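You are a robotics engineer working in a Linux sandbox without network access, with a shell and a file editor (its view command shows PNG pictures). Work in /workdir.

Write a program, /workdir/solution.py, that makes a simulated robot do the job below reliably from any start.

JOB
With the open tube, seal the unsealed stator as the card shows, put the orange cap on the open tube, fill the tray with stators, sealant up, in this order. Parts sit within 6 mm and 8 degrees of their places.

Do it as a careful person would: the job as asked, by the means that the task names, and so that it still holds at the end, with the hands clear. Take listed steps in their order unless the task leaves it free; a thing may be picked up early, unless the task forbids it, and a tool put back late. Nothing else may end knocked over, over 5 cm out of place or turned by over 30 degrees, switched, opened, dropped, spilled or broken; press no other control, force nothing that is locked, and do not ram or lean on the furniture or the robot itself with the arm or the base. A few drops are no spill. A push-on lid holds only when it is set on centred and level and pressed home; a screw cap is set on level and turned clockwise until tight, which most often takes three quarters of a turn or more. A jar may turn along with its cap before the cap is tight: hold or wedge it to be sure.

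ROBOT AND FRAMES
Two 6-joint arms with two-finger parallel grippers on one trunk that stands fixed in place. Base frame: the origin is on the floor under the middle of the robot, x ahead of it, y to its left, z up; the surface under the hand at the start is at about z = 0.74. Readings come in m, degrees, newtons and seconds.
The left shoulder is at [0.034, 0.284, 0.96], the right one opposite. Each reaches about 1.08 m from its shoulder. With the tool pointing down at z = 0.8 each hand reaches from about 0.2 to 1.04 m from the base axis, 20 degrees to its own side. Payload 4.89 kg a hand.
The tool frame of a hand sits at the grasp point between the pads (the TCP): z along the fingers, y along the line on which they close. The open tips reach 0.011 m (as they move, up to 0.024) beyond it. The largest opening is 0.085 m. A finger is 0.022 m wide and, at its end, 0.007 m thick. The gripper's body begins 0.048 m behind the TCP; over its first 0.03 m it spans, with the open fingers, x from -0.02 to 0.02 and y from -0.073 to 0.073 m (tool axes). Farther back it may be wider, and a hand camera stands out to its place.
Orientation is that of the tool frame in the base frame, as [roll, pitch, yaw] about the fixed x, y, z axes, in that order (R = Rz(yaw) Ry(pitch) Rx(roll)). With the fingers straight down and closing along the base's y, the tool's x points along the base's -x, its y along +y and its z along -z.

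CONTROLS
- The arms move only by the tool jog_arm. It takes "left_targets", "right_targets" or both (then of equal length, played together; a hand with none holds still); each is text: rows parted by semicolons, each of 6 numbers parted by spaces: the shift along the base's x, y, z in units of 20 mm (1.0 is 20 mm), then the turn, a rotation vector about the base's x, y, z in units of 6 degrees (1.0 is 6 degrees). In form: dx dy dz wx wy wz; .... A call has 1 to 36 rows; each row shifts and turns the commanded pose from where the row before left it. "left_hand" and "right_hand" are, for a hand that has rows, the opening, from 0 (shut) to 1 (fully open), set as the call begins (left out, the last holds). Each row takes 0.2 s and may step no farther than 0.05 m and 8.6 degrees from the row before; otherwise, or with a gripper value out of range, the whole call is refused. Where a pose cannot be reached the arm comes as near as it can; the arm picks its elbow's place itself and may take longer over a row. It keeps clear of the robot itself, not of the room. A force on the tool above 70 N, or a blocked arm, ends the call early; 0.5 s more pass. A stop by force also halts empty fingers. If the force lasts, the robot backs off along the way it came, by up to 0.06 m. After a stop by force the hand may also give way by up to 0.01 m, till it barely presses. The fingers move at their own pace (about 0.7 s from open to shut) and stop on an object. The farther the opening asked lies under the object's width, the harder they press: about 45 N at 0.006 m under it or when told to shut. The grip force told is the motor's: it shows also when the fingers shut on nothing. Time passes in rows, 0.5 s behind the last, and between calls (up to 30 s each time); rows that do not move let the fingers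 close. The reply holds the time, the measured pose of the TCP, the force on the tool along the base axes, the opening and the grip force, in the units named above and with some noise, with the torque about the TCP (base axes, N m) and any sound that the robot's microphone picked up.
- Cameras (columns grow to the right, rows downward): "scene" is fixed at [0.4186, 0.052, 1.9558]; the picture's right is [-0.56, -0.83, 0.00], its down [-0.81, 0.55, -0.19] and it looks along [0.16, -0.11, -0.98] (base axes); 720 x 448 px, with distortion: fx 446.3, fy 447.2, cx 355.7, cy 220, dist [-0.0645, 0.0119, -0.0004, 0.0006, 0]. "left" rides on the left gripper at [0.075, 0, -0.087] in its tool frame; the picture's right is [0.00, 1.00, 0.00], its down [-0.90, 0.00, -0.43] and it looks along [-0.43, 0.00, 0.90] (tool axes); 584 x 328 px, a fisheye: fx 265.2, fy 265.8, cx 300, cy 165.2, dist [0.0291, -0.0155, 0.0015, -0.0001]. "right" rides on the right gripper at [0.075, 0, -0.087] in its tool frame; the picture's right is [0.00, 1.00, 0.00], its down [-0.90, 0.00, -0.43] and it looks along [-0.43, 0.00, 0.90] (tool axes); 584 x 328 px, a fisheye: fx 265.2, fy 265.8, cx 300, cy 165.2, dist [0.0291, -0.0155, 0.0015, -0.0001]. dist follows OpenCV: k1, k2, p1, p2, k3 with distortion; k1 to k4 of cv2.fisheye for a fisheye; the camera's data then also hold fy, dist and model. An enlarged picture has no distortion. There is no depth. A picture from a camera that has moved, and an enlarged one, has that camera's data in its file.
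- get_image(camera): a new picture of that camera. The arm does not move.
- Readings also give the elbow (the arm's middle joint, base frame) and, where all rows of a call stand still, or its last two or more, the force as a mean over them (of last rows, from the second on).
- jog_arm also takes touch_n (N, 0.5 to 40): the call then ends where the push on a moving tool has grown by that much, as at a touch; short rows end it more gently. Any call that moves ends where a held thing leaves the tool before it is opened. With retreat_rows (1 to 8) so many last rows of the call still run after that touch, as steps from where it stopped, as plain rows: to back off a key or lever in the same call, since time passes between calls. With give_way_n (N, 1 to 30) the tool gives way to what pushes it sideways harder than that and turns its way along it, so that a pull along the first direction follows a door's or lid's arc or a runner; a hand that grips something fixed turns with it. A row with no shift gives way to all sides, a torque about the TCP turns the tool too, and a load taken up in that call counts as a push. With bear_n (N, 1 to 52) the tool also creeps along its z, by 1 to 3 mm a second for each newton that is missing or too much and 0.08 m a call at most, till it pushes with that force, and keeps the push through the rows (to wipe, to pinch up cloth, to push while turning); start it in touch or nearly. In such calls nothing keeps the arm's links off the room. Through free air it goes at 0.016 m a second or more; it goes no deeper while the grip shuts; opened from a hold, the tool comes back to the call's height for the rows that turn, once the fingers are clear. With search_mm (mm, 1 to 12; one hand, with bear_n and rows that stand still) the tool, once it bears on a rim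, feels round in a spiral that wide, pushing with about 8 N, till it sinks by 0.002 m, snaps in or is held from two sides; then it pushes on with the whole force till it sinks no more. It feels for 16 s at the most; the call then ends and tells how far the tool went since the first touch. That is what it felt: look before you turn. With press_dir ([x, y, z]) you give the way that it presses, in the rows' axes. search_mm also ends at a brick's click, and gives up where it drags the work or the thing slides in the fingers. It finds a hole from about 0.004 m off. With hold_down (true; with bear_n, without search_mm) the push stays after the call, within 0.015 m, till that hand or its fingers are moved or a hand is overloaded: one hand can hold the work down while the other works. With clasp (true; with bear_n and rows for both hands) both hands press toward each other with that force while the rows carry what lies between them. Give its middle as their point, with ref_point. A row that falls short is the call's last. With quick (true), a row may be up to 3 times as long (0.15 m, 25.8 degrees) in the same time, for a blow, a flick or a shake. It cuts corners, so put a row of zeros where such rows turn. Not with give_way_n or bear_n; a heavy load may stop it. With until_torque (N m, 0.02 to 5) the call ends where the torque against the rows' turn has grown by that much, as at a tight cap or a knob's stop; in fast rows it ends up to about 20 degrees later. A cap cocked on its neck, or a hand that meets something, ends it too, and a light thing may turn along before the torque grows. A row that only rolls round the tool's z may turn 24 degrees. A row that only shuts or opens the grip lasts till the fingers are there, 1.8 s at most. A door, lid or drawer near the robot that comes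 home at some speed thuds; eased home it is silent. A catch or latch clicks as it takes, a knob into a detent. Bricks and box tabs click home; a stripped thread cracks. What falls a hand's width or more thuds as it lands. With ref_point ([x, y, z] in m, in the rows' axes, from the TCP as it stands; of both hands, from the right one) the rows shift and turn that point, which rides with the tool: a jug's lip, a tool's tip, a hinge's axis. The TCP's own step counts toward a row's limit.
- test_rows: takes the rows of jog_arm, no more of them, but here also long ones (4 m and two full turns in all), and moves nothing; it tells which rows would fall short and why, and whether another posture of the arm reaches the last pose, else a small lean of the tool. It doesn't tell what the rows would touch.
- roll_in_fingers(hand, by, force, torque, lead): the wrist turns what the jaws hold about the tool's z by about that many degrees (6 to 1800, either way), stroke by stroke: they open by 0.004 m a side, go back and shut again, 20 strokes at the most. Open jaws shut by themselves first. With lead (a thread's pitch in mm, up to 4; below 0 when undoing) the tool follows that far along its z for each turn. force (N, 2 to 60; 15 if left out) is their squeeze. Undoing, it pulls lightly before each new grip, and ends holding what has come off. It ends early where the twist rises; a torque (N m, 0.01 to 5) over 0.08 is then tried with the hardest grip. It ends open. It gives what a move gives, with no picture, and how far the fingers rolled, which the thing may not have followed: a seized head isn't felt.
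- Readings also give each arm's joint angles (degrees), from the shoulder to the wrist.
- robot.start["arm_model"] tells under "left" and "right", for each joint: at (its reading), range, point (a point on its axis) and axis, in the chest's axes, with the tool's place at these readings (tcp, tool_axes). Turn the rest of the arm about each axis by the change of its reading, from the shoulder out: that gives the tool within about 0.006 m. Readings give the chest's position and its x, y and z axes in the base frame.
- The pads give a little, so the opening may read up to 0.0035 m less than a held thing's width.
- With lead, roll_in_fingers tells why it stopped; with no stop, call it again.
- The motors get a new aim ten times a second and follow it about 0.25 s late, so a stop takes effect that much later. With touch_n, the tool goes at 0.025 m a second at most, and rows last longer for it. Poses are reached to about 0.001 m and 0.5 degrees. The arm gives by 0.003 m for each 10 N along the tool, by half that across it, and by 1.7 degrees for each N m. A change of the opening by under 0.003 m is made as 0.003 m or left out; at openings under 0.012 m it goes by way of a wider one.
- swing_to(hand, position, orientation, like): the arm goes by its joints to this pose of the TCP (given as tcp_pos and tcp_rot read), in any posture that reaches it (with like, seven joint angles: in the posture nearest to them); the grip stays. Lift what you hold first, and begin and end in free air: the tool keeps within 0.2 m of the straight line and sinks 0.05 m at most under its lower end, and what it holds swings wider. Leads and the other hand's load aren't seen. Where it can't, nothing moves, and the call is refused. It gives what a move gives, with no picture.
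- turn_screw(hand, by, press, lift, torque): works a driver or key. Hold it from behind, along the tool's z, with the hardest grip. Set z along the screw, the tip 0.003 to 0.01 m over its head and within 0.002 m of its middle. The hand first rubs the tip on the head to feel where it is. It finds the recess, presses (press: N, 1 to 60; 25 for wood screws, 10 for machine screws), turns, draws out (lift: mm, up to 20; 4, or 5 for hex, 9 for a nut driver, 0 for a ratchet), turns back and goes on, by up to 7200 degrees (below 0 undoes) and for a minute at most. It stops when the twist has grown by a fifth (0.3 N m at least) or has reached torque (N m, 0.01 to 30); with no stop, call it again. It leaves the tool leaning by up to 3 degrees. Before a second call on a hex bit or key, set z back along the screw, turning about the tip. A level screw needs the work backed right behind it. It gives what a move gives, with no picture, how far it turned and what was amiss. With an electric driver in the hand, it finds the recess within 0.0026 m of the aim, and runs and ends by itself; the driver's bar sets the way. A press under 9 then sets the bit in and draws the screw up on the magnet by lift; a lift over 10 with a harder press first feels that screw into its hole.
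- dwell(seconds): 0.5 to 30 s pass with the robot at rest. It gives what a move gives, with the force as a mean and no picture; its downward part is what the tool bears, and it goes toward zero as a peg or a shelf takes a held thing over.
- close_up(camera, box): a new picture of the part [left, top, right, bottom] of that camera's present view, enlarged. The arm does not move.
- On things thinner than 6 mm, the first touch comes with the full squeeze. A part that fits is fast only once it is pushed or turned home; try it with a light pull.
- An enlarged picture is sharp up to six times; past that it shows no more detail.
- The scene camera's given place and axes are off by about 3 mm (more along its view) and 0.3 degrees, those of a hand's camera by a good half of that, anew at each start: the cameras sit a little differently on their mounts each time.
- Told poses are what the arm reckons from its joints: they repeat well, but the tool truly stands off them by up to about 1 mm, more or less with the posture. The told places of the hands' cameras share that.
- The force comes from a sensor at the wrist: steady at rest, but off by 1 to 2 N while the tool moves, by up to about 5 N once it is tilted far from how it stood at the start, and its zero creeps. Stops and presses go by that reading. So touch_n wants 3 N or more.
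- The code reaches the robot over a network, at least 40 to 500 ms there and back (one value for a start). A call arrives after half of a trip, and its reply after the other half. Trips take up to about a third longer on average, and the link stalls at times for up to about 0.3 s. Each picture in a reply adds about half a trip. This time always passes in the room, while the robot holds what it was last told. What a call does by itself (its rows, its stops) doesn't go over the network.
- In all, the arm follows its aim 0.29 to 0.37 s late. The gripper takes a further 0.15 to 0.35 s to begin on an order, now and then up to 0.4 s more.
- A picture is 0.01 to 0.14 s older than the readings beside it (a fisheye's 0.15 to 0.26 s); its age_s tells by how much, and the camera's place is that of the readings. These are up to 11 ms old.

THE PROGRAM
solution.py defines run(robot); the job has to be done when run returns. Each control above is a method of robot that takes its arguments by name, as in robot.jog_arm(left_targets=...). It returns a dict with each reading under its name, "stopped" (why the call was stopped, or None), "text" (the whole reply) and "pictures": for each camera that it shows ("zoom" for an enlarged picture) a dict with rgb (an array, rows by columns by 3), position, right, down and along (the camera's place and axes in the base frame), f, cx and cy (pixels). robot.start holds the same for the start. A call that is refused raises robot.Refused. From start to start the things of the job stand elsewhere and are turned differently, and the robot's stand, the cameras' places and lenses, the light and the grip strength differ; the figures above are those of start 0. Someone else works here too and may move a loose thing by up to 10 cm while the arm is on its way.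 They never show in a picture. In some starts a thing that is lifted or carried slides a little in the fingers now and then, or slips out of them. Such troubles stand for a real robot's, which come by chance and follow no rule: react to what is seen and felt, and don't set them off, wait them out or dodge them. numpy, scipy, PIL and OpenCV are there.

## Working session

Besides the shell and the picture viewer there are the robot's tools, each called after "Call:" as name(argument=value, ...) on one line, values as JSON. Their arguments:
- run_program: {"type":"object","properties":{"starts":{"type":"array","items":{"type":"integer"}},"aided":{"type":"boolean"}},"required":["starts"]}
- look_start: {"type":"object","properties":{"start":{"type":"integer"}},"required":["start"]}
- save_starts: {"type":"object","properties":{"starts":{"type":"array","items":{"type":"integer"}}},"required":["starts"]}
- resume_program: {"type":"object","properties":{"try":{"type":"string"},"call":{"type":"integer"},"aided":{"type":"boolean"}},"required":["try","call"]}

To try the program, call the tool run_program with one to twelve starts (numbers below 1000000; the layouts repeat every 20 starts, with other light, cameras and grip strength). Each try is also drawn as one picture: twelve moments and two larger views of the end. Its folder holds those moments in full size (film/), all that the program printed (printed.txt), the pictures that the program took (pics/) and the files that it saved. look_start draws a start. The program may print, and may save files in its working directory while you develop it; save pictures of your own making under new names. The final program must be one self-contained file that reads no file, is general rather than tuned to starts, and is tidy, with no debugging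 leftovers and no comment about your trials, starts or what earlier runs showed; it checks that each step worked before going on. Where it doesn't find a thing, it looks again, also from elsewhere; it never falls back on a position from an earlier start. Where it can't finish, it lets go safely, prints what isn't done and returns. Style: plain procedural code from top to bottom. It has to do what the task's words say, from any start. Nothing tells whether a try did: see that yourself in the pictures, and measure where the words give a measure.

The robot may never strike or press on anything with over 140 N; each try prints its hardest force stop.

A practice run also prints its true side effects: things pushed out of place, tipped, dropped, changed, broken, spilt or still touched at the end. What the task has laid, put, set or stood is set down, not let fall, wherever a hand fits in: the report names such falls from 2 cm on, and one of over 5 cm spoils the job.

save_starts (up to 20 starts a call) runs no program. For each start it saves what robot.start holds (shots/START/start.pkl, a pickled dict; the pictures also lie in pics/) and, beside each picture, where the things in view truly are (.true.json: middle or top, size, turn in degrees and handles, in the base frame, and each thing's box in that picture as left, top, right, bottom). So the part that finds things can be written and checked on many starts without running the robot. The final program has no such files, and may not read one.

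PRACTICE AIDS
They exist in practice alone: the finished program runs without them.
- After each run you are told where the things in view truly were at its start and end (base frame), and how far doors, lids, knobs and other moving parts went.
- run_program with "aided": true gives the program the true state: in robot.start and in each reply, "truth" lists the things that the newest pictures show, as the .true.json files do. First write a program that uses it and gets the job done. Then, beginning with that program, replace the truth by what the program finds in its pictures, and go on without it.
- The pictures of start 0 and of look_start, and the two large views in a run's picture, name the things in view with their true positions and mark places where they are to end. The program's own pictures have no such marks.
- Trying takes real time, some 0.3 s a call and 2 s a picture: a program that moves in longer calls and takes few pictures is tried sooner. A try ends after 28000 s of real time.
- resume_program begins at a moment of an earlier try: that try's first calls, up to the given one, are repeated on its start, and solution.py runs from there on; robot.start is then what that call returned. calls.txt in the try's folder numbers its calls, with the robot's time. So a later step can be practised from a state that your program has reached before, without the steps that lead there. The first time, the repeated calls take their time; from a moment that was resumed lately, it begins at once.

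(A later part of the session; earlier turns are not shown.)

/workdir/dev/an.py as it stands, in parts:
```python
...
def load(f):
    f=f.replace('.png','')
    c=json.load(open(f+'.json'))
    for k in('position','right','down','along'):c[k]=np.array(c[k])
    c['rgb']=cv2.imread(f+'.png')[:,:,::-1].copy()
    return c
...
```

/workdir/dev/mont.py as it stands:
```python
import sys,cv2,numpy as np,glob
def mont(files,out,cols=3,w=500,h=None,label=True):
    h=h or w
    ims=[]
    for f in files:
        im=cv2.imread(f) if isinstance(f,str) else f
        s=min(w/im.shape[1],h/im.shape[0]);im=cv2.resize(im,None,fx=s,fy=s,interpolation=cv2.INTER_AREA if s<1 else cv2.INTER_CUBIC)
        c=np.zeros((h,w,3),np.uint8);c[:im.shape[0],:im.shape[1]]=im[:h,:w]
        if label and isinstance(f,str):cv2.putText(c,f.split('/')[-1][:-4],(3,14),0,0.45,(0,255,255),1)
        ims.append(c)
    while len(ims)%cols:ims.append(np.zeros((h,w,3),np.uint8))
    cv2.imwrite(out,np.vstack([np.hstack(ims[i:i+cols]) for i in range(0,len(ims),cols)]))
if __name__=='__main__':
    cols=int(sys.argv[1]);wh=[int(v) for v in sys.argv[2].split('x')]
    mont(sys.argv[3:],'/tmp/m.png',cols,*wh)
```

Call:
run_program(starts=[0,2,3], aided=true)

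```text
start 0: the program ran to its end; ended at 57 s after 31 calls; force stops 0; side effects: batch tube broken; harm booked: stray ml (test bench, law seal: unset to 0.4955); picture: runs/022_start0/film.png
truly, at the start (base frame, m): open tube middle [0.429, -0.012, 0.75], turned -92.0 degrees; unsealed stator middle [0.441, -0.189, 0.753], turned -22.0 degrees; taped stator middle [0.517, 0.164, 0.753], turned 3.0 degrees; taped stator middle [0.658, 0.178, 0.753], turned -105.0 degrees; taped stator middle [0.843, 0.174, 0.753], turned 89.0 degrees; taped stator middle [0.452, 0.286, 0.753], turned -117.0 degrees; taped stator middle [0.585, 0.366, 0.753], turned -1.0 degrees; taped stator middle [0.854, 0.331, 0.753], turned 65.0 degrees; taped stator middle [0.455, -0.439, 0.753], turned -119.0 degrees; taped stator middle [0.648, -0.455, 0.753], turned 0.0 degrees; taped stator middle [0.778, -0.485, 0.753], turned -63.0 degrees; taped stator middle [0.442, -0.596, 0.753], turned -85.0 degrees; taped stator middle [0.601, -0.616, 0.753], turned 15.0 degrees; orange cap middle [0.396, -0.318, 0.76], turned -96.0 degrees; batch stator tray middle [0.71, -0.13, 0.758], turned 0.0 degrees
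truly, at the end (base frame, m): open tube middle [0.429, -0.013, 0.75], turned -92.0 degrees; unsealed stator middle [0.441, -0.189, 0.753], turned -22.0 degrees; taped stator middle [0.517, 0.164, 0.753], turned 3.0 degrees; taped stator middle [0.658, 0.178, 0.753], turned -105.0 degrees; taped stator middle [0.843, 0.174, 0.753], turned 89.0 degrees; taped stator middle [0.585, 0.366, 0.753], turned -1.0 degrees; taped stator middle [0.854, 0.331, 0.753], turned 65.0 degrees; taped stator middle [0.455, -0.439, 0.753], turned -119.0 degrees; taped stator middle [0.648, -0.455, 0.753], turned 0.0 degrees; taped stator middle [0.778, -0.485, 0.753], turned -63.0 degrees; taped stator middle [0.442, -0.596, 0.753], turned -85.0 degrees; taped stator middle [0.601, -0.616, 0.753], turned 15.0 degrees; orange cap middle [0.396, -0.318, 0.76], turned -95.0 degrees; batch stator tray middle [0.71, -0.13, 0.758], turned 0.0 degrees
 t 5.2 [0.429, -0.0143, 0.7668] F [1.5, -1.6, -0.4] w 0.0452 g 0.1
tube [(34.7, 0.0344, 0.0, 1.5), (31.6, 0.0312, 0.1, 1.7), (28.5, 0.0295, 3.9, 1.7), (25.4, 0.0293, 17.6, 2.0), (5.23, 74.9, 4.52), (22.3, 0.026, 21.8, 2.4), (25.4, 0.0265, 2.1, 1.8), (7.12, 189.1, 7.26), (19, 0.0252, 33.0, 1.7), (0, 0.0232, 37.7, 1.7), (45, 0.0448, 0.1, 1.5)]
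cap [(14, 0.0136, 0.1), (10, 0.0125, 16.7), (6, 0.0125, 16.8), (0, 0.0125, 44.4), (85, 0.0853, 0.0)]
 t 47.6 [0.4414, -0.189, 0.7648] F [0.5, 0.6, 0.5] w 0.0853 g 0.0
stator [(81.5, 0.0825, 0.0), (78, 0.0799, 16.8), (74, 0.0799, 34.5), (60, 0.0799, 44.5), (0, 0.0799, 43.9), (85, 0.0853, 0.1)]

start 2: the program ran to its end; ended at 47 s after 31 calls; force stops 0; side effects: harm booked: stray ml (test bench, law seal: unset to 0.2481); picture: runs/022_start2/film.png
truly, at the start (base frame, m): open tube middle [0.455, 0.099, 0.75], turned -82.0 degrees; unsealed stator middle [0.449, -0.102, 0.753], turned 65.0 degrees; taped stator middle [0.491, 0.265, 0.753], turned 5.0 degrees; taped stator middle [0.603, 0.311, 0.753], turned -101.0 degrees; taped stator middle [0.744, 0.267, 0.753], turned -111.0 degrees; taped stator middle [0.456, 0.432, 0.753], turned 130.0 degrees; taped stator middle [0.672, 0.47, 0.753], turned -30.0 degrees; taped stator middle [0.93, 0.38, 0.753], turned 22.0 degrees; taped stator middle [0.449, -0.309, 0.753], turned -85.0 degrees; taped stator middle [0.607, -0.37, 0.753], turned 26.0 degrees; taped stator middle [0.816, -0.365, 0.753], turned -165.0 degrees; taped stator middle [0.486, -0.439, 0.753], turned 22.0 degrees; taped stator middle [0.624, -0.548, 0.753], turned -73.0 degrees; orange cap middle [0.476, -0.208, 0.76], turned -86.0 degrees; batch stator tray middle [0.71, -0.03, 0.758], turned 0.0 degrees
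truly, at the end (base frame, m): open tube middle [0.455, 0.099, 0.75], turned -82.0 degrees; unsealed stator middle [0.449, -0.102, 0.753], turned 65.0 degrees; taped stator middle [0.491, 0.265, 0.753], turned 5.0 degrees; taped stator middle [0.603, 0.311, 0.753], turned -101.0 degrees; taped stator middle [0.744, 0.267, 0.753], turned -111.0 degrees; taped stator middle [0.456, 0.432, 0.753], turned 130.0 degrees; taped stator middle [0.672, 0.47, 0.753], turned -30.0 degrees; taped stator middle [0.93, 0.38, 0.753], turned 22.0 degrees; taped stator middle [0.449, -0.309, 0.753], turned -85.0 degrees; taped stator middle [0.607, -0.37, 0.753], turned 26.0 degrees; taped stator middle [0.816, -0.365, 0.753], turned -165.0 degrees; taped stator middle [0.486, -0.439, 0.753], turned 22.0 degrees; taped stator middle [0.624, -0.548, 0.753], turned -73.0 degrees; orange cap middle [0.476, -0.207, 0.76], turned -91.0 degrees; batch stator tray middle [0.71, -0.03, 0.758], turned 0.0 degrees
 t 5.1 [0.4555, 0.0964, 0.7673] F [-1.8, -0.2, 0.0] w 0.0452 g 0.0
tube [(34.7, 0.0345, 0.1, 1.1), (31.6, 0.0313, 0.0, 1.6), (28.5, 0.0296, 3.0, 1.7), (25.4, 0.0293, 11.2, 1.3), (2.56, 8.8, 1.45), (22.3, 0.0287, 21.6, 1.8), (25.4, 0.0293, 12.7, 1.6), (5.53, 88.3, 4.52), (19, 0.0281, 32.3, 1.4), (0, 0.0281, 31.7, 0.9), (45, 0.0455, 0.1, 1.4)]
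cap [(14, 0.0136, 0.1), (10, 0.0119, 16.9), (6, 0.0119, 24.4), (0, 0.0119, 24.7), (85, 0.0853, 0.0)]
 t 37.9 [0.4492, -0.1023, 0.7656] F [0.1, 0.2, 0.4] w 0.0853 g 0.1
stator [(81.5, 0.0824, 0.1), (78, 0.08, 17.9), (74, 0.08, 21.7), (60, 0.08, 37.4), (0, 0.08, 37.0), (85, 0.0853, 0.0)]

start 3: the program crashed; ended at 12 s after 8 calls; force stops 0; side effects: batch tube is still touched; picture: runs/022_start3/film.png
truly, at the start (base frame, m): open tube middle [0.496, 0.051, 0.75], turned -80.0 degrees; unsealed stator middle [0.487, -0.155, 0.753], turned -94.0 degrees; taped stator middle [0.517, 0.279, 0.753], turned 64.0 degrees; taped stator middle [0.644, 0.216, 0.753], turned -84.0 degrees; taped stator middle [0.906, 0.233, 0.753], turned 61.0 degrees; taped stator middle [0.615, 0.486, 0.753], turned -20.0 degrees; taped stator middle [0.662, 0.336, 0.753], turned -40.0 degrees; taped stator middle [0.855, 0.406, 0.753], turned 88.0 degrees; taped stator middle [0.625, -0.418, 0.753], turned 130.0 degrees; taped stator middle [0.811, -0.385, 0.753], turned 104.0 degrees; taped stator middle [0.838, -0.536, 0.753], turned -93.0 degrees; taped stator middle [0.495, -0.599, 0.753], turned -95.0 degrees; taped stator middle [0.668, -0.544, 0.753], turned -112.0 degrees; orange cap middle [0.525, -0.256, 0.76], turned -84.0 degrees; batch stator tray middle [0.76, -0.08, 0.758], turned 0.0 degrees
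truly, at the end (base frame, m): open tube middle [0.496, 0.051, 0.75], turned -81.0 degrees; unsealed stator middle [0.487, -0.155, 0.753], turned -94.0 degrees; taped stator middle [0.517, 0.279, 0.753], turned 64.0 degrees; taped stator middle [0.644, 0.216, 0.753], turned -84.0 degrees; taped stator middle [0.906, 0.233, 0.753], turned 61.0 degrees; taped stator middle [0.615, 0.486, 0.753], turned -20.0 degrees; taped stator middle [0.662, 0.336, 0.753], turned -40.0 degrees; taped stator middle [0.855, 0.406, 0.753], turned 88.0 degrees; taped stator middle [0.625, -0.418, 0.753], turned 130.0 degrees; taped stator middle [0.811, -0.385, 0.753], turned 104.0 degrees; taped stator middle [0.838, -0.536, 0.753], turned -93.0 degrees; taped stator middle [0.495, -0.599, 0.753], turned -95.0 degrees; taped stator middle [0.668, -0.544, 0.753], turned -112.0 degrees; batch stator tray middle [0.76, -0.08, 0.758], turned 0.0 degrees; orange cap middle [0.525, -0.256, 0.76], turned -84.0 degrees
 t 5.4 [0.4962, 0.0482, 0.7669] F [0.3, -1.0, 0.9] w 0.0451 g 0.1
Traceback (most recent call last):
  File "solution.py", line 131, in run
    if w==25.4:o.append(beadsize(zoom('left',tip,0.015)['pictures']['zoom'],tip))
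                        ~~~~~~~~^^^^^^^^^^^^^^^^^^^^^^^^^^^^^^^^^^^^^^^^^^^^^^^^
  File "solution.py", line 116, in beadsize
    d=wd[ys<u[1]+2].max()*s
      ~~~~~~~~~~~~~~~~~^^
ValueError: zero-size array to reduction operation maximum which has no identity
```

```bash
cd /workdir; ls; ls dev runs; cat dev/lib0.py; cat dev/an.py
```

```text
dev
pics
runs
shots
solution.py
start0
dev:
an.py
crop.py
e1.py
e2.py
e3.py
e4.py
e5.py
e6.py
e7.py
e7h.py
e8.py
e9.py
lib0.py
mont.py

runs:
002_start0
003_start0
004_start0
005_start0
006_start1
007_start1
008_start1
009_start1
010_start1
011_start1
012_start1
013_start1
014_start1
015_start1
016_start1
017_start1
018_start1
019_start1
020_start1
021_start1
022_start0
022_start2
022_start3
import numpy as np, cv2, pickle, json
from scipy.spatial.transform import Rotation as Rot
np.set_printoptions(precision=4, suppress=True, linewidth=160)
S={}
def note(r):
    if 'left_tcp_pos' in r: S['r']=r
    return r
def pose(h):
    r=S['r']
    return np.array(r[h+'_tcp_pos'],float), Rot.from_euler('xyz',r[h+'_tcp_rot'],degrees=True).as_matrix()
def down(yaw=0,tilt=0):
    # tool down, yaw about base z, tilt about the tool y (positive: fingers lean to the camera's far side)
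    return Rot.from_euler('z',yaw,degrees=True).as_matrix()@np.diag([-1.,1,-1])@Rot.from_euler('y',-tilt,degrees=True).as_matrix()
def rows(dp,dw,n):
    return ';'.join([' '.join('%.5f'%v for v in list(dp/n/0.02)+list(np.degrees(dw)/n/6))]*n)
def move(h,p=None,R=None,step=0.04,astep=8,grip=None,still=0,**kw):
    p0,R0=pose(h)
    dp=np.zeros(3) if p is None else np.array(p)-p0
    dw=np.zeros(3) if R is None else Rot.from_matrix(R@R0.T).as_rotvec()
    n=max(1,int(np.ceil(max(np.linalg.norm(dp)/step,np.degrees(np.linalg.norm(dw))/astep))))
    k=int(np.ceil(n/(36-still)))
    for i in range(k):
        a={h+'_targets':rows(dp/k,dw/k,int(np.ceil(n/k)))+';0 0 0 0 0 0'*still}
        if grip is not None: a[h+'_hand']=grip/0.085
        r=note(S['robot'].jog_arm(**a,**kw))
        if r['stopped']: print('STOP',r['stopped']); break
    return r
def rep(h,tag='',q=0):
    r=S['r']
    print(tag,'t',r['clock'],r[h+'_tcp_pos'],'F',r[h+'_wrist_force'],'w',r[h+'_width'],'g',r[h+'_gripper_force'],*([r[h+'_tcp_rot'],r[h+'_joint angles']] if q else []), *[(k,v) for k,v in r.items() if not k.startswith(('left','right','chest','text','pictures','truth','clock','stopped'))])
def proj(c,P):
    P=np.atleast_2d(P)-c['position']
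    X=P@c['right'];Y=P@c['down'];Z=P@c['along']
    m=c.get('model')
    if m=='fisheye':
        r=np.hypot(X,Y);t=np.arctan2(r,Z);k=c['dist']
        td=t*(1+k[0]*t**2+k[1]*t**4+k[2]*t**6+k[3]*t**8)
        x=X/np.maximum(r,1e-9)*td;y=Y/np.maximum(r,1e-9)*td
    else:
        x=X/Z;y=Y/Z
        if m=='radial':
            k=c['dist'];r2=x*x+y*y;g=1+k[0]*r2+k[1]*r2**2+k[4]*r2**3
            x,y=x*g+2*k[2]*x*y+k[3]*(r2+2*x*x), y*g+k[2]*(r2+2*y*y)+2*k[3]*x*y
    return np.c_[c['f']*x+c['cx'],c.get('fy',c['f'])*y+c['cy']]
def camnow(h):
    c=dict(S['robot'].start['pictures'][h])
    if h=='scene': return c
    st=S['robot'].start
    p0=np.array(st[h+'_tcp_pos']);R0=Rot.from_euler('xyz',st[h+'_tcp_rot'],degrees=True).as_matrix()
    p,R=pose(h);D=R@R0.T
    c['position']=p+D@(c['position']-p0)
    for k in('right','down','along'):c[k]=D@c[k]
    return c
def zoom(h,P,rad):
    c=camnow(h);u=proj(c,P)[0];s=c['f']*rad/np.linalg.norm(np.array(P)-c['position'])
    H,W=c['rgb'].shape[:2]
    b=[int(max(0,u[0]-s)),int(max(0,u[1]-s)),int(min(W,u[0]+s)),int(min(H,u[1]+s))]
    r=S['robot'].close_up(camera=h,box=b)
    return r
def lookat(h,P,d,yaw=0,tilt=0):
    R=down(yaw,tilt)
    al=R@np.array([-.43,0,.903])
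    return move(h,np.array(P)-al*d-R@np.array([.075,0,-.087]),R)
def truth(name,r=None):
    r=r or S['robot'].start
    t=r['truth']
    if isinstance(t,dict): t=t['things']
    return [x for x in t if x['name']==name]
def grip(h,w,n=4):
    return note(S['robot'].jog_arm(**{h+'_targets':';'.join(['0 0 0 0 0 0']*n),h+'_hand':w/0.085}))
CAM={}
def camnow(h):
    if h=='scene':
        if h not in CAM: CAM[h]=S['robot'].get_image(camera=h)['pictures'][h]
        return CAM[h]
    p,R=pose(h)
    if h not in CAM:
        c=S['robot'].get_image(camera=h)['pictures'][h]
        CAM[h]=(c,p,R)
    c,p0,R0=CAM[h];c=dict(c);D=R@R0.T
    c['position']=p+D@(c['position']-p0)
    for k in('right','down','along'):c[k]=D@c[k]
    return c
def begin(robot):
    S['robot']=robot;note(robot.start)
    if 'r' not in S: note(robot.dwell(seconds=.5))
def dwell(s): return note(S['robot'].dwell(seconds=s))
def shift(h,d,n=1,grip=None,still=0,**kw):
    a={h+'_targets':rows(np.array(d,float),np.zeros(3),n)+';0 0 0 0 0 0'*still}
    if grip is not None: a[h+'_hand']=grip/0.085
    r=note(S['robot'].jog_arm(**a,**kw))
    if r['stopped']: print('STOP',r['stopped'])
    return r
SPOTS=[(20.5,-33.4,22.5),(20.5,38.4,22.5),(20.5,60.1,22.5),(21.9,140.5,22),(22.5,160.1,22),(21.9,183.3,22),(22.5,205.2,22),(21.9,228,22)]
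def beadsize(c,dist):
    g=c['rgb'].astype('f4').mean(2);H,W=g.shape
    bg=np.median(g);m=(g<bg*0.62).astype('u1')
    m=cv2.morphologyEx(m,cv2.MORPH_CLOSE,np.ones((5,5),'u1'))
    n,l,st,_=cv2.connectedComponentsWithStats(m)
    k=np.bincount(l[-3][l[-3]>0]).argmax();m=l==k
    ys=np.where(m.any(1))[0];wd=np.array([np.ptp(np.where(m[y])[0])+1 for y in ys])
    s=dist/c['f']*1000
    i=int(8/s);j=[q for q in range(3,i) if wd[q]>=wd[max(0,q-int(.7/s)):q+int(.7/s)].max()]
    d=wd[j[0]]*s if j else 0
    return round(float(d),2),round(float(d**3*np.pi/6),1),round(float(ys[0]*s),2)
def beadsize(c,tip):
    g=c['rgb'].astype('f4').mean(2)
    bg=np.median(g);m=(g<bg*0.62).astype('u1')
    m=cv2.morphologyEx(m,cv2.MORPH_CLOSE,np.ones((5,5),'u1'))
    n,l,st,_=cv2.connectedComponentsWithStats(m)
    if not (l[-3]>0).any(): return None
    k=np.bincount(l[-3][l[-3]>0]).argmax();m=l==k
    ys=np.where(m.any(1))[0];wd=np.array([np.ptp(np.where(m[y])[0])+1 for y in ys])
    s=(tip-c['position'])@c['along']/c['f']*1000
    u=proj(c,tip)[0]
    d=wd[ys<u[1]+2].max()*s
    return round(float(d),2),round(float(d**3*np.pi/6),1),round(float((u[1]-ys[0])*s),2)
import sys;sys.path.insert(0,'/workdir/dev')
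from lib0 import *
import glob
from mont import mont
def load(f):
    f=f.replace('.png','')
    c=json.load(open(f+'.json'))
    for k in('position','right','down','along'):c[k]=np.array(c[k])
    c['rgb']=cv2.imread(f+'.png')[:,:,::-1].copy()
    return c
def ray(c,u):
    d=c['right']*(u[0]-c['cx'])/c['f']+c['down']*(u[1]-c['cy'])/c.get('fy',c['f'])+c['along']
    return d/np.linalg.norm(d)
def tri(obs):
    A=np.zeros((3,3));b=np.zeros(3)
    for c,u in obs:
        d=ray(c,u);M=np.eye(3)-np.outer(d,d);A+=M;b+=M@c['position']
    return np.linalg.solve(A,b)
def onz(c,u,z):
    d=ray(c,u);return c['position']+d*(z-c['position'][2])/d[2]
def rect(c,x0,x1,y0,y1,z,res):
    # picture up = +x, right = -y
    xs=np.arange(x1,x0,-res);ys=np.arange(y1,y0,-res)
    Y,X=np.meshgrid(ys,xs)
    u=proj(c,np.c_[X.ravel(),Y.ravel(),np.full(X.size,z)]).astype('f4')
    return cv2.remap(c['rgb'],u[:,0].reshape(X.shape),u[:,1].reshape(X.shape),cv2.INTER_LINEAR)
def save(f,rgb): cv2.imwrite(f,np.ascontiguousarray(rgb[:,:,::-1]))
```

```bash
cd /workdir; cat dev/e3.py; cat dev/mont.py; cat dev/crop.py; cat runs/019_start1/calls.txt | cut -c1-200 | head -60
```

```text
def run(robot):
    begin(robot)
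    t=truth('open tube')[0]
    y=np.radians(t['yaw']);ax=np.array([np.cos(y)*np.cos(.1),np.sin(y)*np.cos(.1),np.sin(.1)])
    tip=np.array(t['centre'])+ax*0.0875+[0,0,.0008]
    R=down(t['yaw']+180,-20)
    g=tip-ax*0.080
    tcp=g-R[:,2]*0.0135+[0,0,.003]
    move('left',tcp+[0,0,.1],R,grip=0.045)
    move('left',tcp,R,step=.02);rep('left')
    o=[]
    for w in [34.7,31.6,28.5,25.4,22.3,25.4]:
        t0=S['r']['clock'];r=grip('left',w/1000,1);o.append((w,r['left_width'],r['left_gripper_force'],round(r['clock']-t0,1)))
        if w==25.4:o.append(beadsize(zoom('left',tip,0.015)['pictures']['zoom'],tip))
    for w in [19,0,45]:
        t0=S['r']['clock'];r=grip('left',w/1000,1);o.append((w,r['left_width'],r['left_gripper_force'],round(r['clock']-t0,1)))
    print('tube',o)
    move('left',tcp+[0,0.1,.2],R)
    cap=np.array(truth('orange cap')[0]['centre'])*[1,1,0]+[0,0,.74]
    R=down(0,0);o=[]
    move('right',cap+[0,0,.15],R,grip=.04);move('right',cap+[0,0,.036],R,step=.02)
    for w in [14,10,6,0,85]:
        r=grip('right',w/1000,1);o.append((w,r['right_width'],r['right_gripper_force']))
    print('cap',o);move('right',cap+[0,0,.15],R)
    s=truth('unsealed stator')[0];c=np.array(s['centre']);R=down((s['yaw']+22.5)%45-22.5,0);o=[]
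    move('right',c+[0,0,.1],R);move('right',c+[0,0,.012],R,step=.01,touch_n=5);rep('right')
    for w in [81.5,78,74,60,0,85]:
        r=grip('right',w/1000,1);o.append((w,r['right_width'],r['right_gripper_force']))
    print('stator',o)
import sys,cv2,numpy as np,glob
def mont(files,out,cols=3,w=500,h=None,label=True):
    h=h or w
    ims=[]
    for f in files:
        im=cv2.imread(f) if isinstance(f,str) else f
        s=min(w/im.shape[1],h/im.shape[0]);im=cv2.resize(im,None,fx=s,fy=s,interpolation=cv2.INTER_AREA if s<1 else cv2.INTER_CUBIC)
        c=np.zeros((h,w,3),np.uint8);c[:im.shape[0],:im.shape[1]]=im[:h,:w]
        if label and isinstance(f,str):cv2.putText(c,f.split('/')[-1][:-4],(3,14),0,0.45,(0,255,255),1)
        ims.append(c)
    while len(ims)%cols:ims.append(np.zeros((h,w,3),np.uint8))
    cv2.imwrite(out,np.vstack([np.hstack(ims[i:i+cols]) for i in range(0,len(ims),cols)]))
if __name__=='__main__':
    cols=int(sys.argv[1]);wh=[int(v) for v in sys.argv[2].split('x')]
    mont(sys.argv[3:],'/tmp/m.png',cols,*wh)
import sys,cv2
sys.path.insert(0,'/workdir/dev')
from mont import mont
cols=int(sys.argv[1]);w=int(sys.argv[2]);fr=float(sys.argv[3])
ims=[]
for f in sys.argv[4:]:
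    im=cv2.imread(f);H,W=im.shape[:2];a=int(H*(1-fr)/2);b=int(W*(1-fr)/2)
    ims.append(cv2.convertScaleAbs(im[a:H-a,b:W-b],alpha=1.5))
mont(ims,'/tmp/m.png',cols,w)
1 3.2 s jog_arm
2 5.2 s jog_arm
3 7.2 s jog_arm
4 8.9 s jog_arm
5 10.5 s jog_arm
6 12.8 s jog_arm
7 14.6 s jog_arm
8 17.7 s jog_arm
9 18.9 s jog_arm
10 23.0 s jog_arm
11 23.2 s get_image
12 23.6 s close_up
13 23.9 s get_image
14 24.3 s close_up
15 24.7 s close_up
16 25.1 s close_up
17 25.4 s get_image
18 26.8 s jog_arm
19 30.4 s jog_arm
20 35.9 s jog_arm
21 37.3 s jog_arm
22 37.5 s get_image
23 37.9 s close_up
24 39.7 s jog_arm
25 41.1 s jog_arm
26 42.9 s jog_arm
27 44.4 s jog_arm
28 45.4 s jog_arm
29 45.7 s close_up
30 47.3 s jog_arm
31 50.1 s jog_arm
32 50.4 s close_up
33 50.8 s get_image
34 51.1 s close_up
35 51.5 s get_image
36 51.9 s close_up
```

View /workdir/start0/pics/000_scene.png

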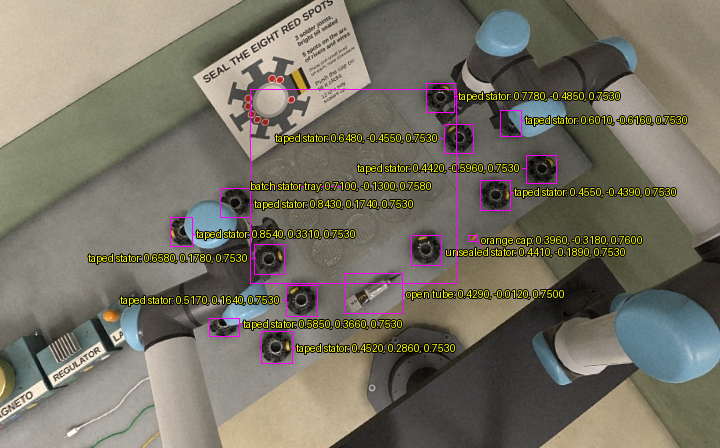

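```bash
cd /workdir; cat dev/e7h.py dev/e8.py dev/e9.py; ls shots/0 shots/0/pics; python -c "
import json;d=json.load(open('shots/0/pics/000_scene.true.json'));print(json.dumps(d)[:3500])"
```

```text
def setup(robot):
    begin(robot)
    S['tip']=np.array([0.5044,-0.1536,0.7725])
    c=S['c']=np.array([0.50285,-0.2289,0.7406]);yaw=np.degrees(np.arctan2(0.0312,-0.0241))-112.5
    S['P']=lambda r,a,z:c+np.array([r*np.cos(np.radians(a+yaw)),r*np.sin(np.radians(a+yaw)),z])/1000
    S['cur']=S['tip'].copy()
    to(S['tip']+[0,0,.005]);S['home']=S['cur'].copy()
    return [S['P'](*s) for s in SPOTS]
def to(p,n=2,**k):
    shift('left',p-S['cur'],n,**k);S['cur']=p.copy()
def lk(tag):
    r=zoom('left',S['cur'],0.018);print(tag,S['r']['clock'],S['r']['left_gripper_force'],beadsize(r['pictures']['zoom'],S['cur']))
def run(robot):
    begin(robot)
    tip=np.array([0.5044,-0.1536,0.7725])
    p,R=pose('left');tipT=R.T@(tip-p)
    axT=np.array([np.sin(np.radians(44.3)),0,np.cos(np.radians(44.3))])
    T=np.array([0.49,-0.15,0.86])
    RL=down(90,-68)
    move('left',p+[0,.03,.06],R)
    move('left',T-RL@tipT,RL);rep('left',q=1)
    cap=np.array([0.4420,-0.3690,0.74])
    R=down(-60,0)
    move('right',cap+[0,0,.17],R,grip=.04);rep('right',q=1)
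    move('right',cap+[0,0,.075],R);zoom('right',cap+[0,0,.02],.04)
    move('right',cap+[0,0,.036],R,step=.01);rep('right')
    for w in(.014,.011,.008,.005):
        grip('right',w/1,1);rep('right',w)
    zoom('right',cap+[0,0,.02],.04)
    move('right',cap+[0,0,.12],R);rep('right')
    p,RL=pose('left');tip=p+RL@tipT;ax=RL@axT;print(tip,ax)
    el=np.degrees(np.arcsin(ax[2]))
    RR=down(-90,-(90-el))
    move('right',tip+ax*(.036+.02),RR);rep('right',q=1)
    zoom('right',tip+ax*.01,.05);zoom('left',tip+ax*.01,.05);zoom('scene',tip,.15)
def run(robot):
    begin(robot)
    tip=np.array([0.4892,-0.1495,0.8606])
    ax=pose('left')[1]@np.array([np.sin(np.radians(56)),0,np.cos(np.radians(56))])
    el=np.degrees(np.arcsin(ax[2]));print(el)
    move('right',tip+ax*(.036+.02),down(-90,-(90-el)))
    F0=np.array(S['r']['right_wrist_force']);L0=np.array(S['r']['left_wrist_force']);p0=pose('right')[0]
    def pr():
        r=S['r'];F=np.array(r['right_wrist_force'])-F0;L=np.array(r['left_wrist_force'])-L0
        print(r['clock'],'in %.1f'%((p0-pose('right')[0])@ax*1e3-20),'Fax %.1f'%(F@ax),np.round(F-ax*(F@ax),1),'Lax %.1f'%(L@ax),r['left_width'],r['left_gripper_force'],r['right_width'],[l for l in r['text'].split('\n') if not l.startswith(('left','right','chest','clock'))])
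    shift('right',-ax*.018,3);pr()
    shift('right',-ax*.024,6);pr()
    shift('right',-ax*.013,6);pr();zoom('left',tip-ax*.02,.05)
    grip('left',.018,1);pr()
    for i in range(8):
        r=shift('right',-ax*.002,2);pr()
        if i%4==3:zoom('left',tip-ax*.02,.05)
        if (np.array(r['right_wrist_force'])-F0)@ax>30:break
    grip('left',.0255,1);pr();grip('right',.03,1);pr()
    zoom('left',tip-ax*.02,.05)
shots/0:
pics
start.pkl

shots/0/pics:
000_left.json
000_left.png
000_left.true.json
000_right.json
000_right.png
000_right.true.json
000_scene.json
000_scene.png
000_scene.true.json
{"time_s": 0.0, "things": [{"name": "open tube", "centre": [0.429, -0.012, 0.75], "size": [0.025, 0.038, 0.171], "yaw": -92.0, "tilt": 84, "foot_top_z": [0.728, 0.771], "box": [344, 273, 402, 313]}, {"name": "unsealed stator", "centre": [0.441, -0.189, 0.753], "size": [0.08, 0.08, 0.026], "yaw": -22.0, "tilt": 0, "foot_top_z": [0.74, 0.766], "box": [411, 235, 441, 265]}, {"name": "taped stator", "centre": [0.517, 0.164, 0.753], "size": [0.08, 0.08, 0.026], "yaw": 3.0, "tilt": 0, "foot_top_z": [0.74, 0.766], "box": [286, 285, 317, 316]}, {"name": "taped stator", "centre": [0.658, 0.178, 0.753], "size": [0.08, 0.08, 0.026], "yaw": -105.0, "tilt": 0, "foot_top_z": [0.74, 0.766], "box": [254, 244, 284, 274]}, {"name": "taped stator", "centre": [0.843, 0.174, 0.753], "size": [0.08, 0.08, 0.026], "yaw": 89.0, "tilt": 0, "foot_top_z": [0.74, 0.766], "box": [220, 188, 250, 217]}, {"name": "taped stator", "centre": [0.452, 0.286, 0.753], "size": [0.08, 0.08, 0.026], "yaw": -117.0, "tilt": 0, "foot_top_z": [0.74, 0.766], "box": [261, 331, 292, 363]}, {"name": "taped stator", "centre": [0.585, 0.366, 0.753], "size": [0.08, 0.08, 0.026], "yaw": -1.0, "tilt": 0, "foot_top_z": [0.74, 0.766], "box":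 [209, 318, 239, 336]}, {"name": "taped stator", "centre": [0.854, 0.331, 0.753], "size": [0.08, 0.08, 0.026], "yaw": 65.0, "tilt": 0, "foot_top_z": [0.74, 0.766], "box": [170, 217, 192, 246]}, {"name": "taped stator", "centre": [0.455, -0.439, 0.753], "size": [0.08, 0.08, 0.026], "yaw": -119.0, "tilt": 0, "foot_top_z": [0.74, 0.766], "box": [480, 180, 510, 210]}, {"name": "taped stator", "centre": [0.648, -0.455, 0.753], "size": [0.08, 0.08, 0.026], "yaw": 0.0, "tilt": 0, "foot_top_z": [0.74, 0.766], "box": [444, 124, 473, 153]}, {"name": "taped stator", "centre": [0.778, -0.485, 0.753], "size": [0.08, 0.08, 0.026], "yaw": -63.0, "tilt": 0, "foot_top_z": [0.74, 0.766], "box": [426, 83, 454, 112]}, {"name": "taped stator", "centre": [0.442, -0.596, 0.753], "size": [0.08, 0.08, 0.026], "yaw": -85.0, "tilt": 0, "foot_top_z": [0.74, 0.766], "box": [526, 155, 556, 183]}, {"name": "taped stator", "centre": [0.601, -0.616, 0.753], "size": [0.08, 0.08, 0.026], "yaw": 15.0, "tilt": 0, "foot_top_z": [0.74, 0.766], "box": [500, 110, 521, 136]}, {"name": "orange cap", "centre": [0.396, -0.318, 0.76], "size": [0.014, 0.014, 0.04], "yaw": -96.0, "tilt": 0, "foot_top_z": [0.74, 0.78], "box": [469, 235, 477, 241]}, {"name": "batch stator tray", "centre": [0.71, -0.13, 0.758], "size": [0.381, 0.461, 0.036], "yaw": 0.0, "tilt": 0, "foot_top_z": [0.74, 0.776], "box": [250, 89, 456, 283]}]}
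```

```bash
cd /workdir; cat runs/020_start1/printed.txt | cut -c1-220; echo; cat runs/021_start1/printed.txt | cut -c1-220; ls runs/021_start1 runs/021_start1/pics; python dev/mont.py 3 400x400 $(ls runs/021_start1/pics/*zoom*.png | tail -3)
```

```text
in -1.8 Fax 0.2 [0.1 0.1 0.1] Lax -0.1 0.0297 9.1 0.012 []
in 12.0 Fax 0.1 [-0.1 -0.1 -0.2] Lax -0.2 0.0297 9.2 0.012 []
in 21.5 Fax 0.9 [ 0.3 -0.1 -0.2] Lax -0.5 0.0297 8.7 0.012 []
in 23.6 Fax 3.0 [0.4 0.  0. ] Lax -2.8 0.0297 9.0 0.012 []
in 26.5 Fax 3.3 [0.2 0.1 0.2] Lax -3.4 0.0297 9.2 0.012 []
in 30.1 Fax 3.8 [0.7 0.  0. ] Lax -3.8 0.0297 8.9 0.012 []
in 33.4 Fax 2.2 [ 0.  -0.1 -0.4] Lax -1.9 0.0297 9.2 0.012 []
in 35.8 Fax 2.0 [-0.6  0.1  0.3] Lax -2.1 0.0297 9.5 0.012 []
in 38.9 Fax 4.1 [-0.1  0.1  0.3] Lax -4.5 0.0297 8.5 0.012 []
in 41.2 Fax 7.0 [-0.1  0.6  1.5] Lax -6.8 0.0292 8.5 0.012 []
in 44.5 Fax 6.5 [0.3 0.6 1.4] Lax -6.2 0.0288 8.5 0.012 []
in 47.7 Fax 6.0 [0.2 0.5 1.3] Lax -5.8 0.0283 7.7 0.012 []
in 50.3 Fax 5.4 [0.1 0.4 0.9] Lax -5.2 0.0283 6.9 0.012 []
in 53.9 Fax 5.1 [0.  0.3 0.7] Lax -5.0 0.0281 6.8 0.012 []
in 57.4 Fax 5.4 [0.6 0.1 0.2] Lax -4.4 0.0276 5.7 0.012 []

34.20107364061564
54.7 in -1.5 Fax 0.0 [0.1 0.2 0.3] Lax 0.0 0.0297 9.1 0.012 []
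56.7 in 22.3 Fax 0.4 [0.2 0.2 0.4] Lax -0.2 0.0297 9.3 0.012 []
58.8 in 35.1 Fax 0.3 [0.4 0.2 0.2] Lax -0.1 0.0297 9.8 0.012 []
61.0 in 35.0 Fax 0.1 [0.5 0.  0. ] Lax -0.2 0.0292 20.4 0.012 []
62.2 in 36.9 Fax 0.3 [0.2 0.  0. ] Lax -0.1 0.0292 20.8 0.012 []
63.5 in 38.4 Fax 3.5 [0.5 0.5 0.7] Lax -3.0 0.0292 20.3 0.012 []
64.7 in 38.7 Fax 5.0 [1.1 0.  0. ] Lax -4.7 0.0292 20.9 0.012 []
65.9 in 40.1 Fax 8.7 [0.9 0.1 0.1] Lax -8.3 0.0292 20.6 0.012 []
67.6 in 41.4 Fax 11.5 [ 0.6 -0.1 -0.1] Lax -11.0 0.0292 21.0 0.012 []
68.8 in 42.3 Fax 14.1 [ 0.9 -0.2 -0.2] Lax -13.4 0.0292 20.6 0.012 []
70.1 in 43.9 Fax 16.1 [0.2 0.4 0.6] Lax -15.7 0.0292 21.1 0.012 []
71.4 in 45.7 Fax 16.5 [0.2 0.5 0.7] Lax -16.4 0.0292 20.6 0.0124 []
73.4 in 49.8 Fax 4.8 [0.5 0.2 0.3] Lax -4.8 0.0283 5.8 0.0124 []
74.9 in 51.3 Fax 0.1 [0.2 0.  0.1] Lax -0.2 0.0283 5.8 0.0297 []
runs/021_start1:
calls.txt
film
film.png
pics
printed.txt
solution.py

runs/021_start1/pics:
048_zoom.json
048_zoom.png
054_left.json
054_left.png
055_zoom.json
055_zoom.png
062_zoom.json
062_zoom.png
068_zoom.json
068_zoom.png
072_zoom.json
072_zoom.png
```

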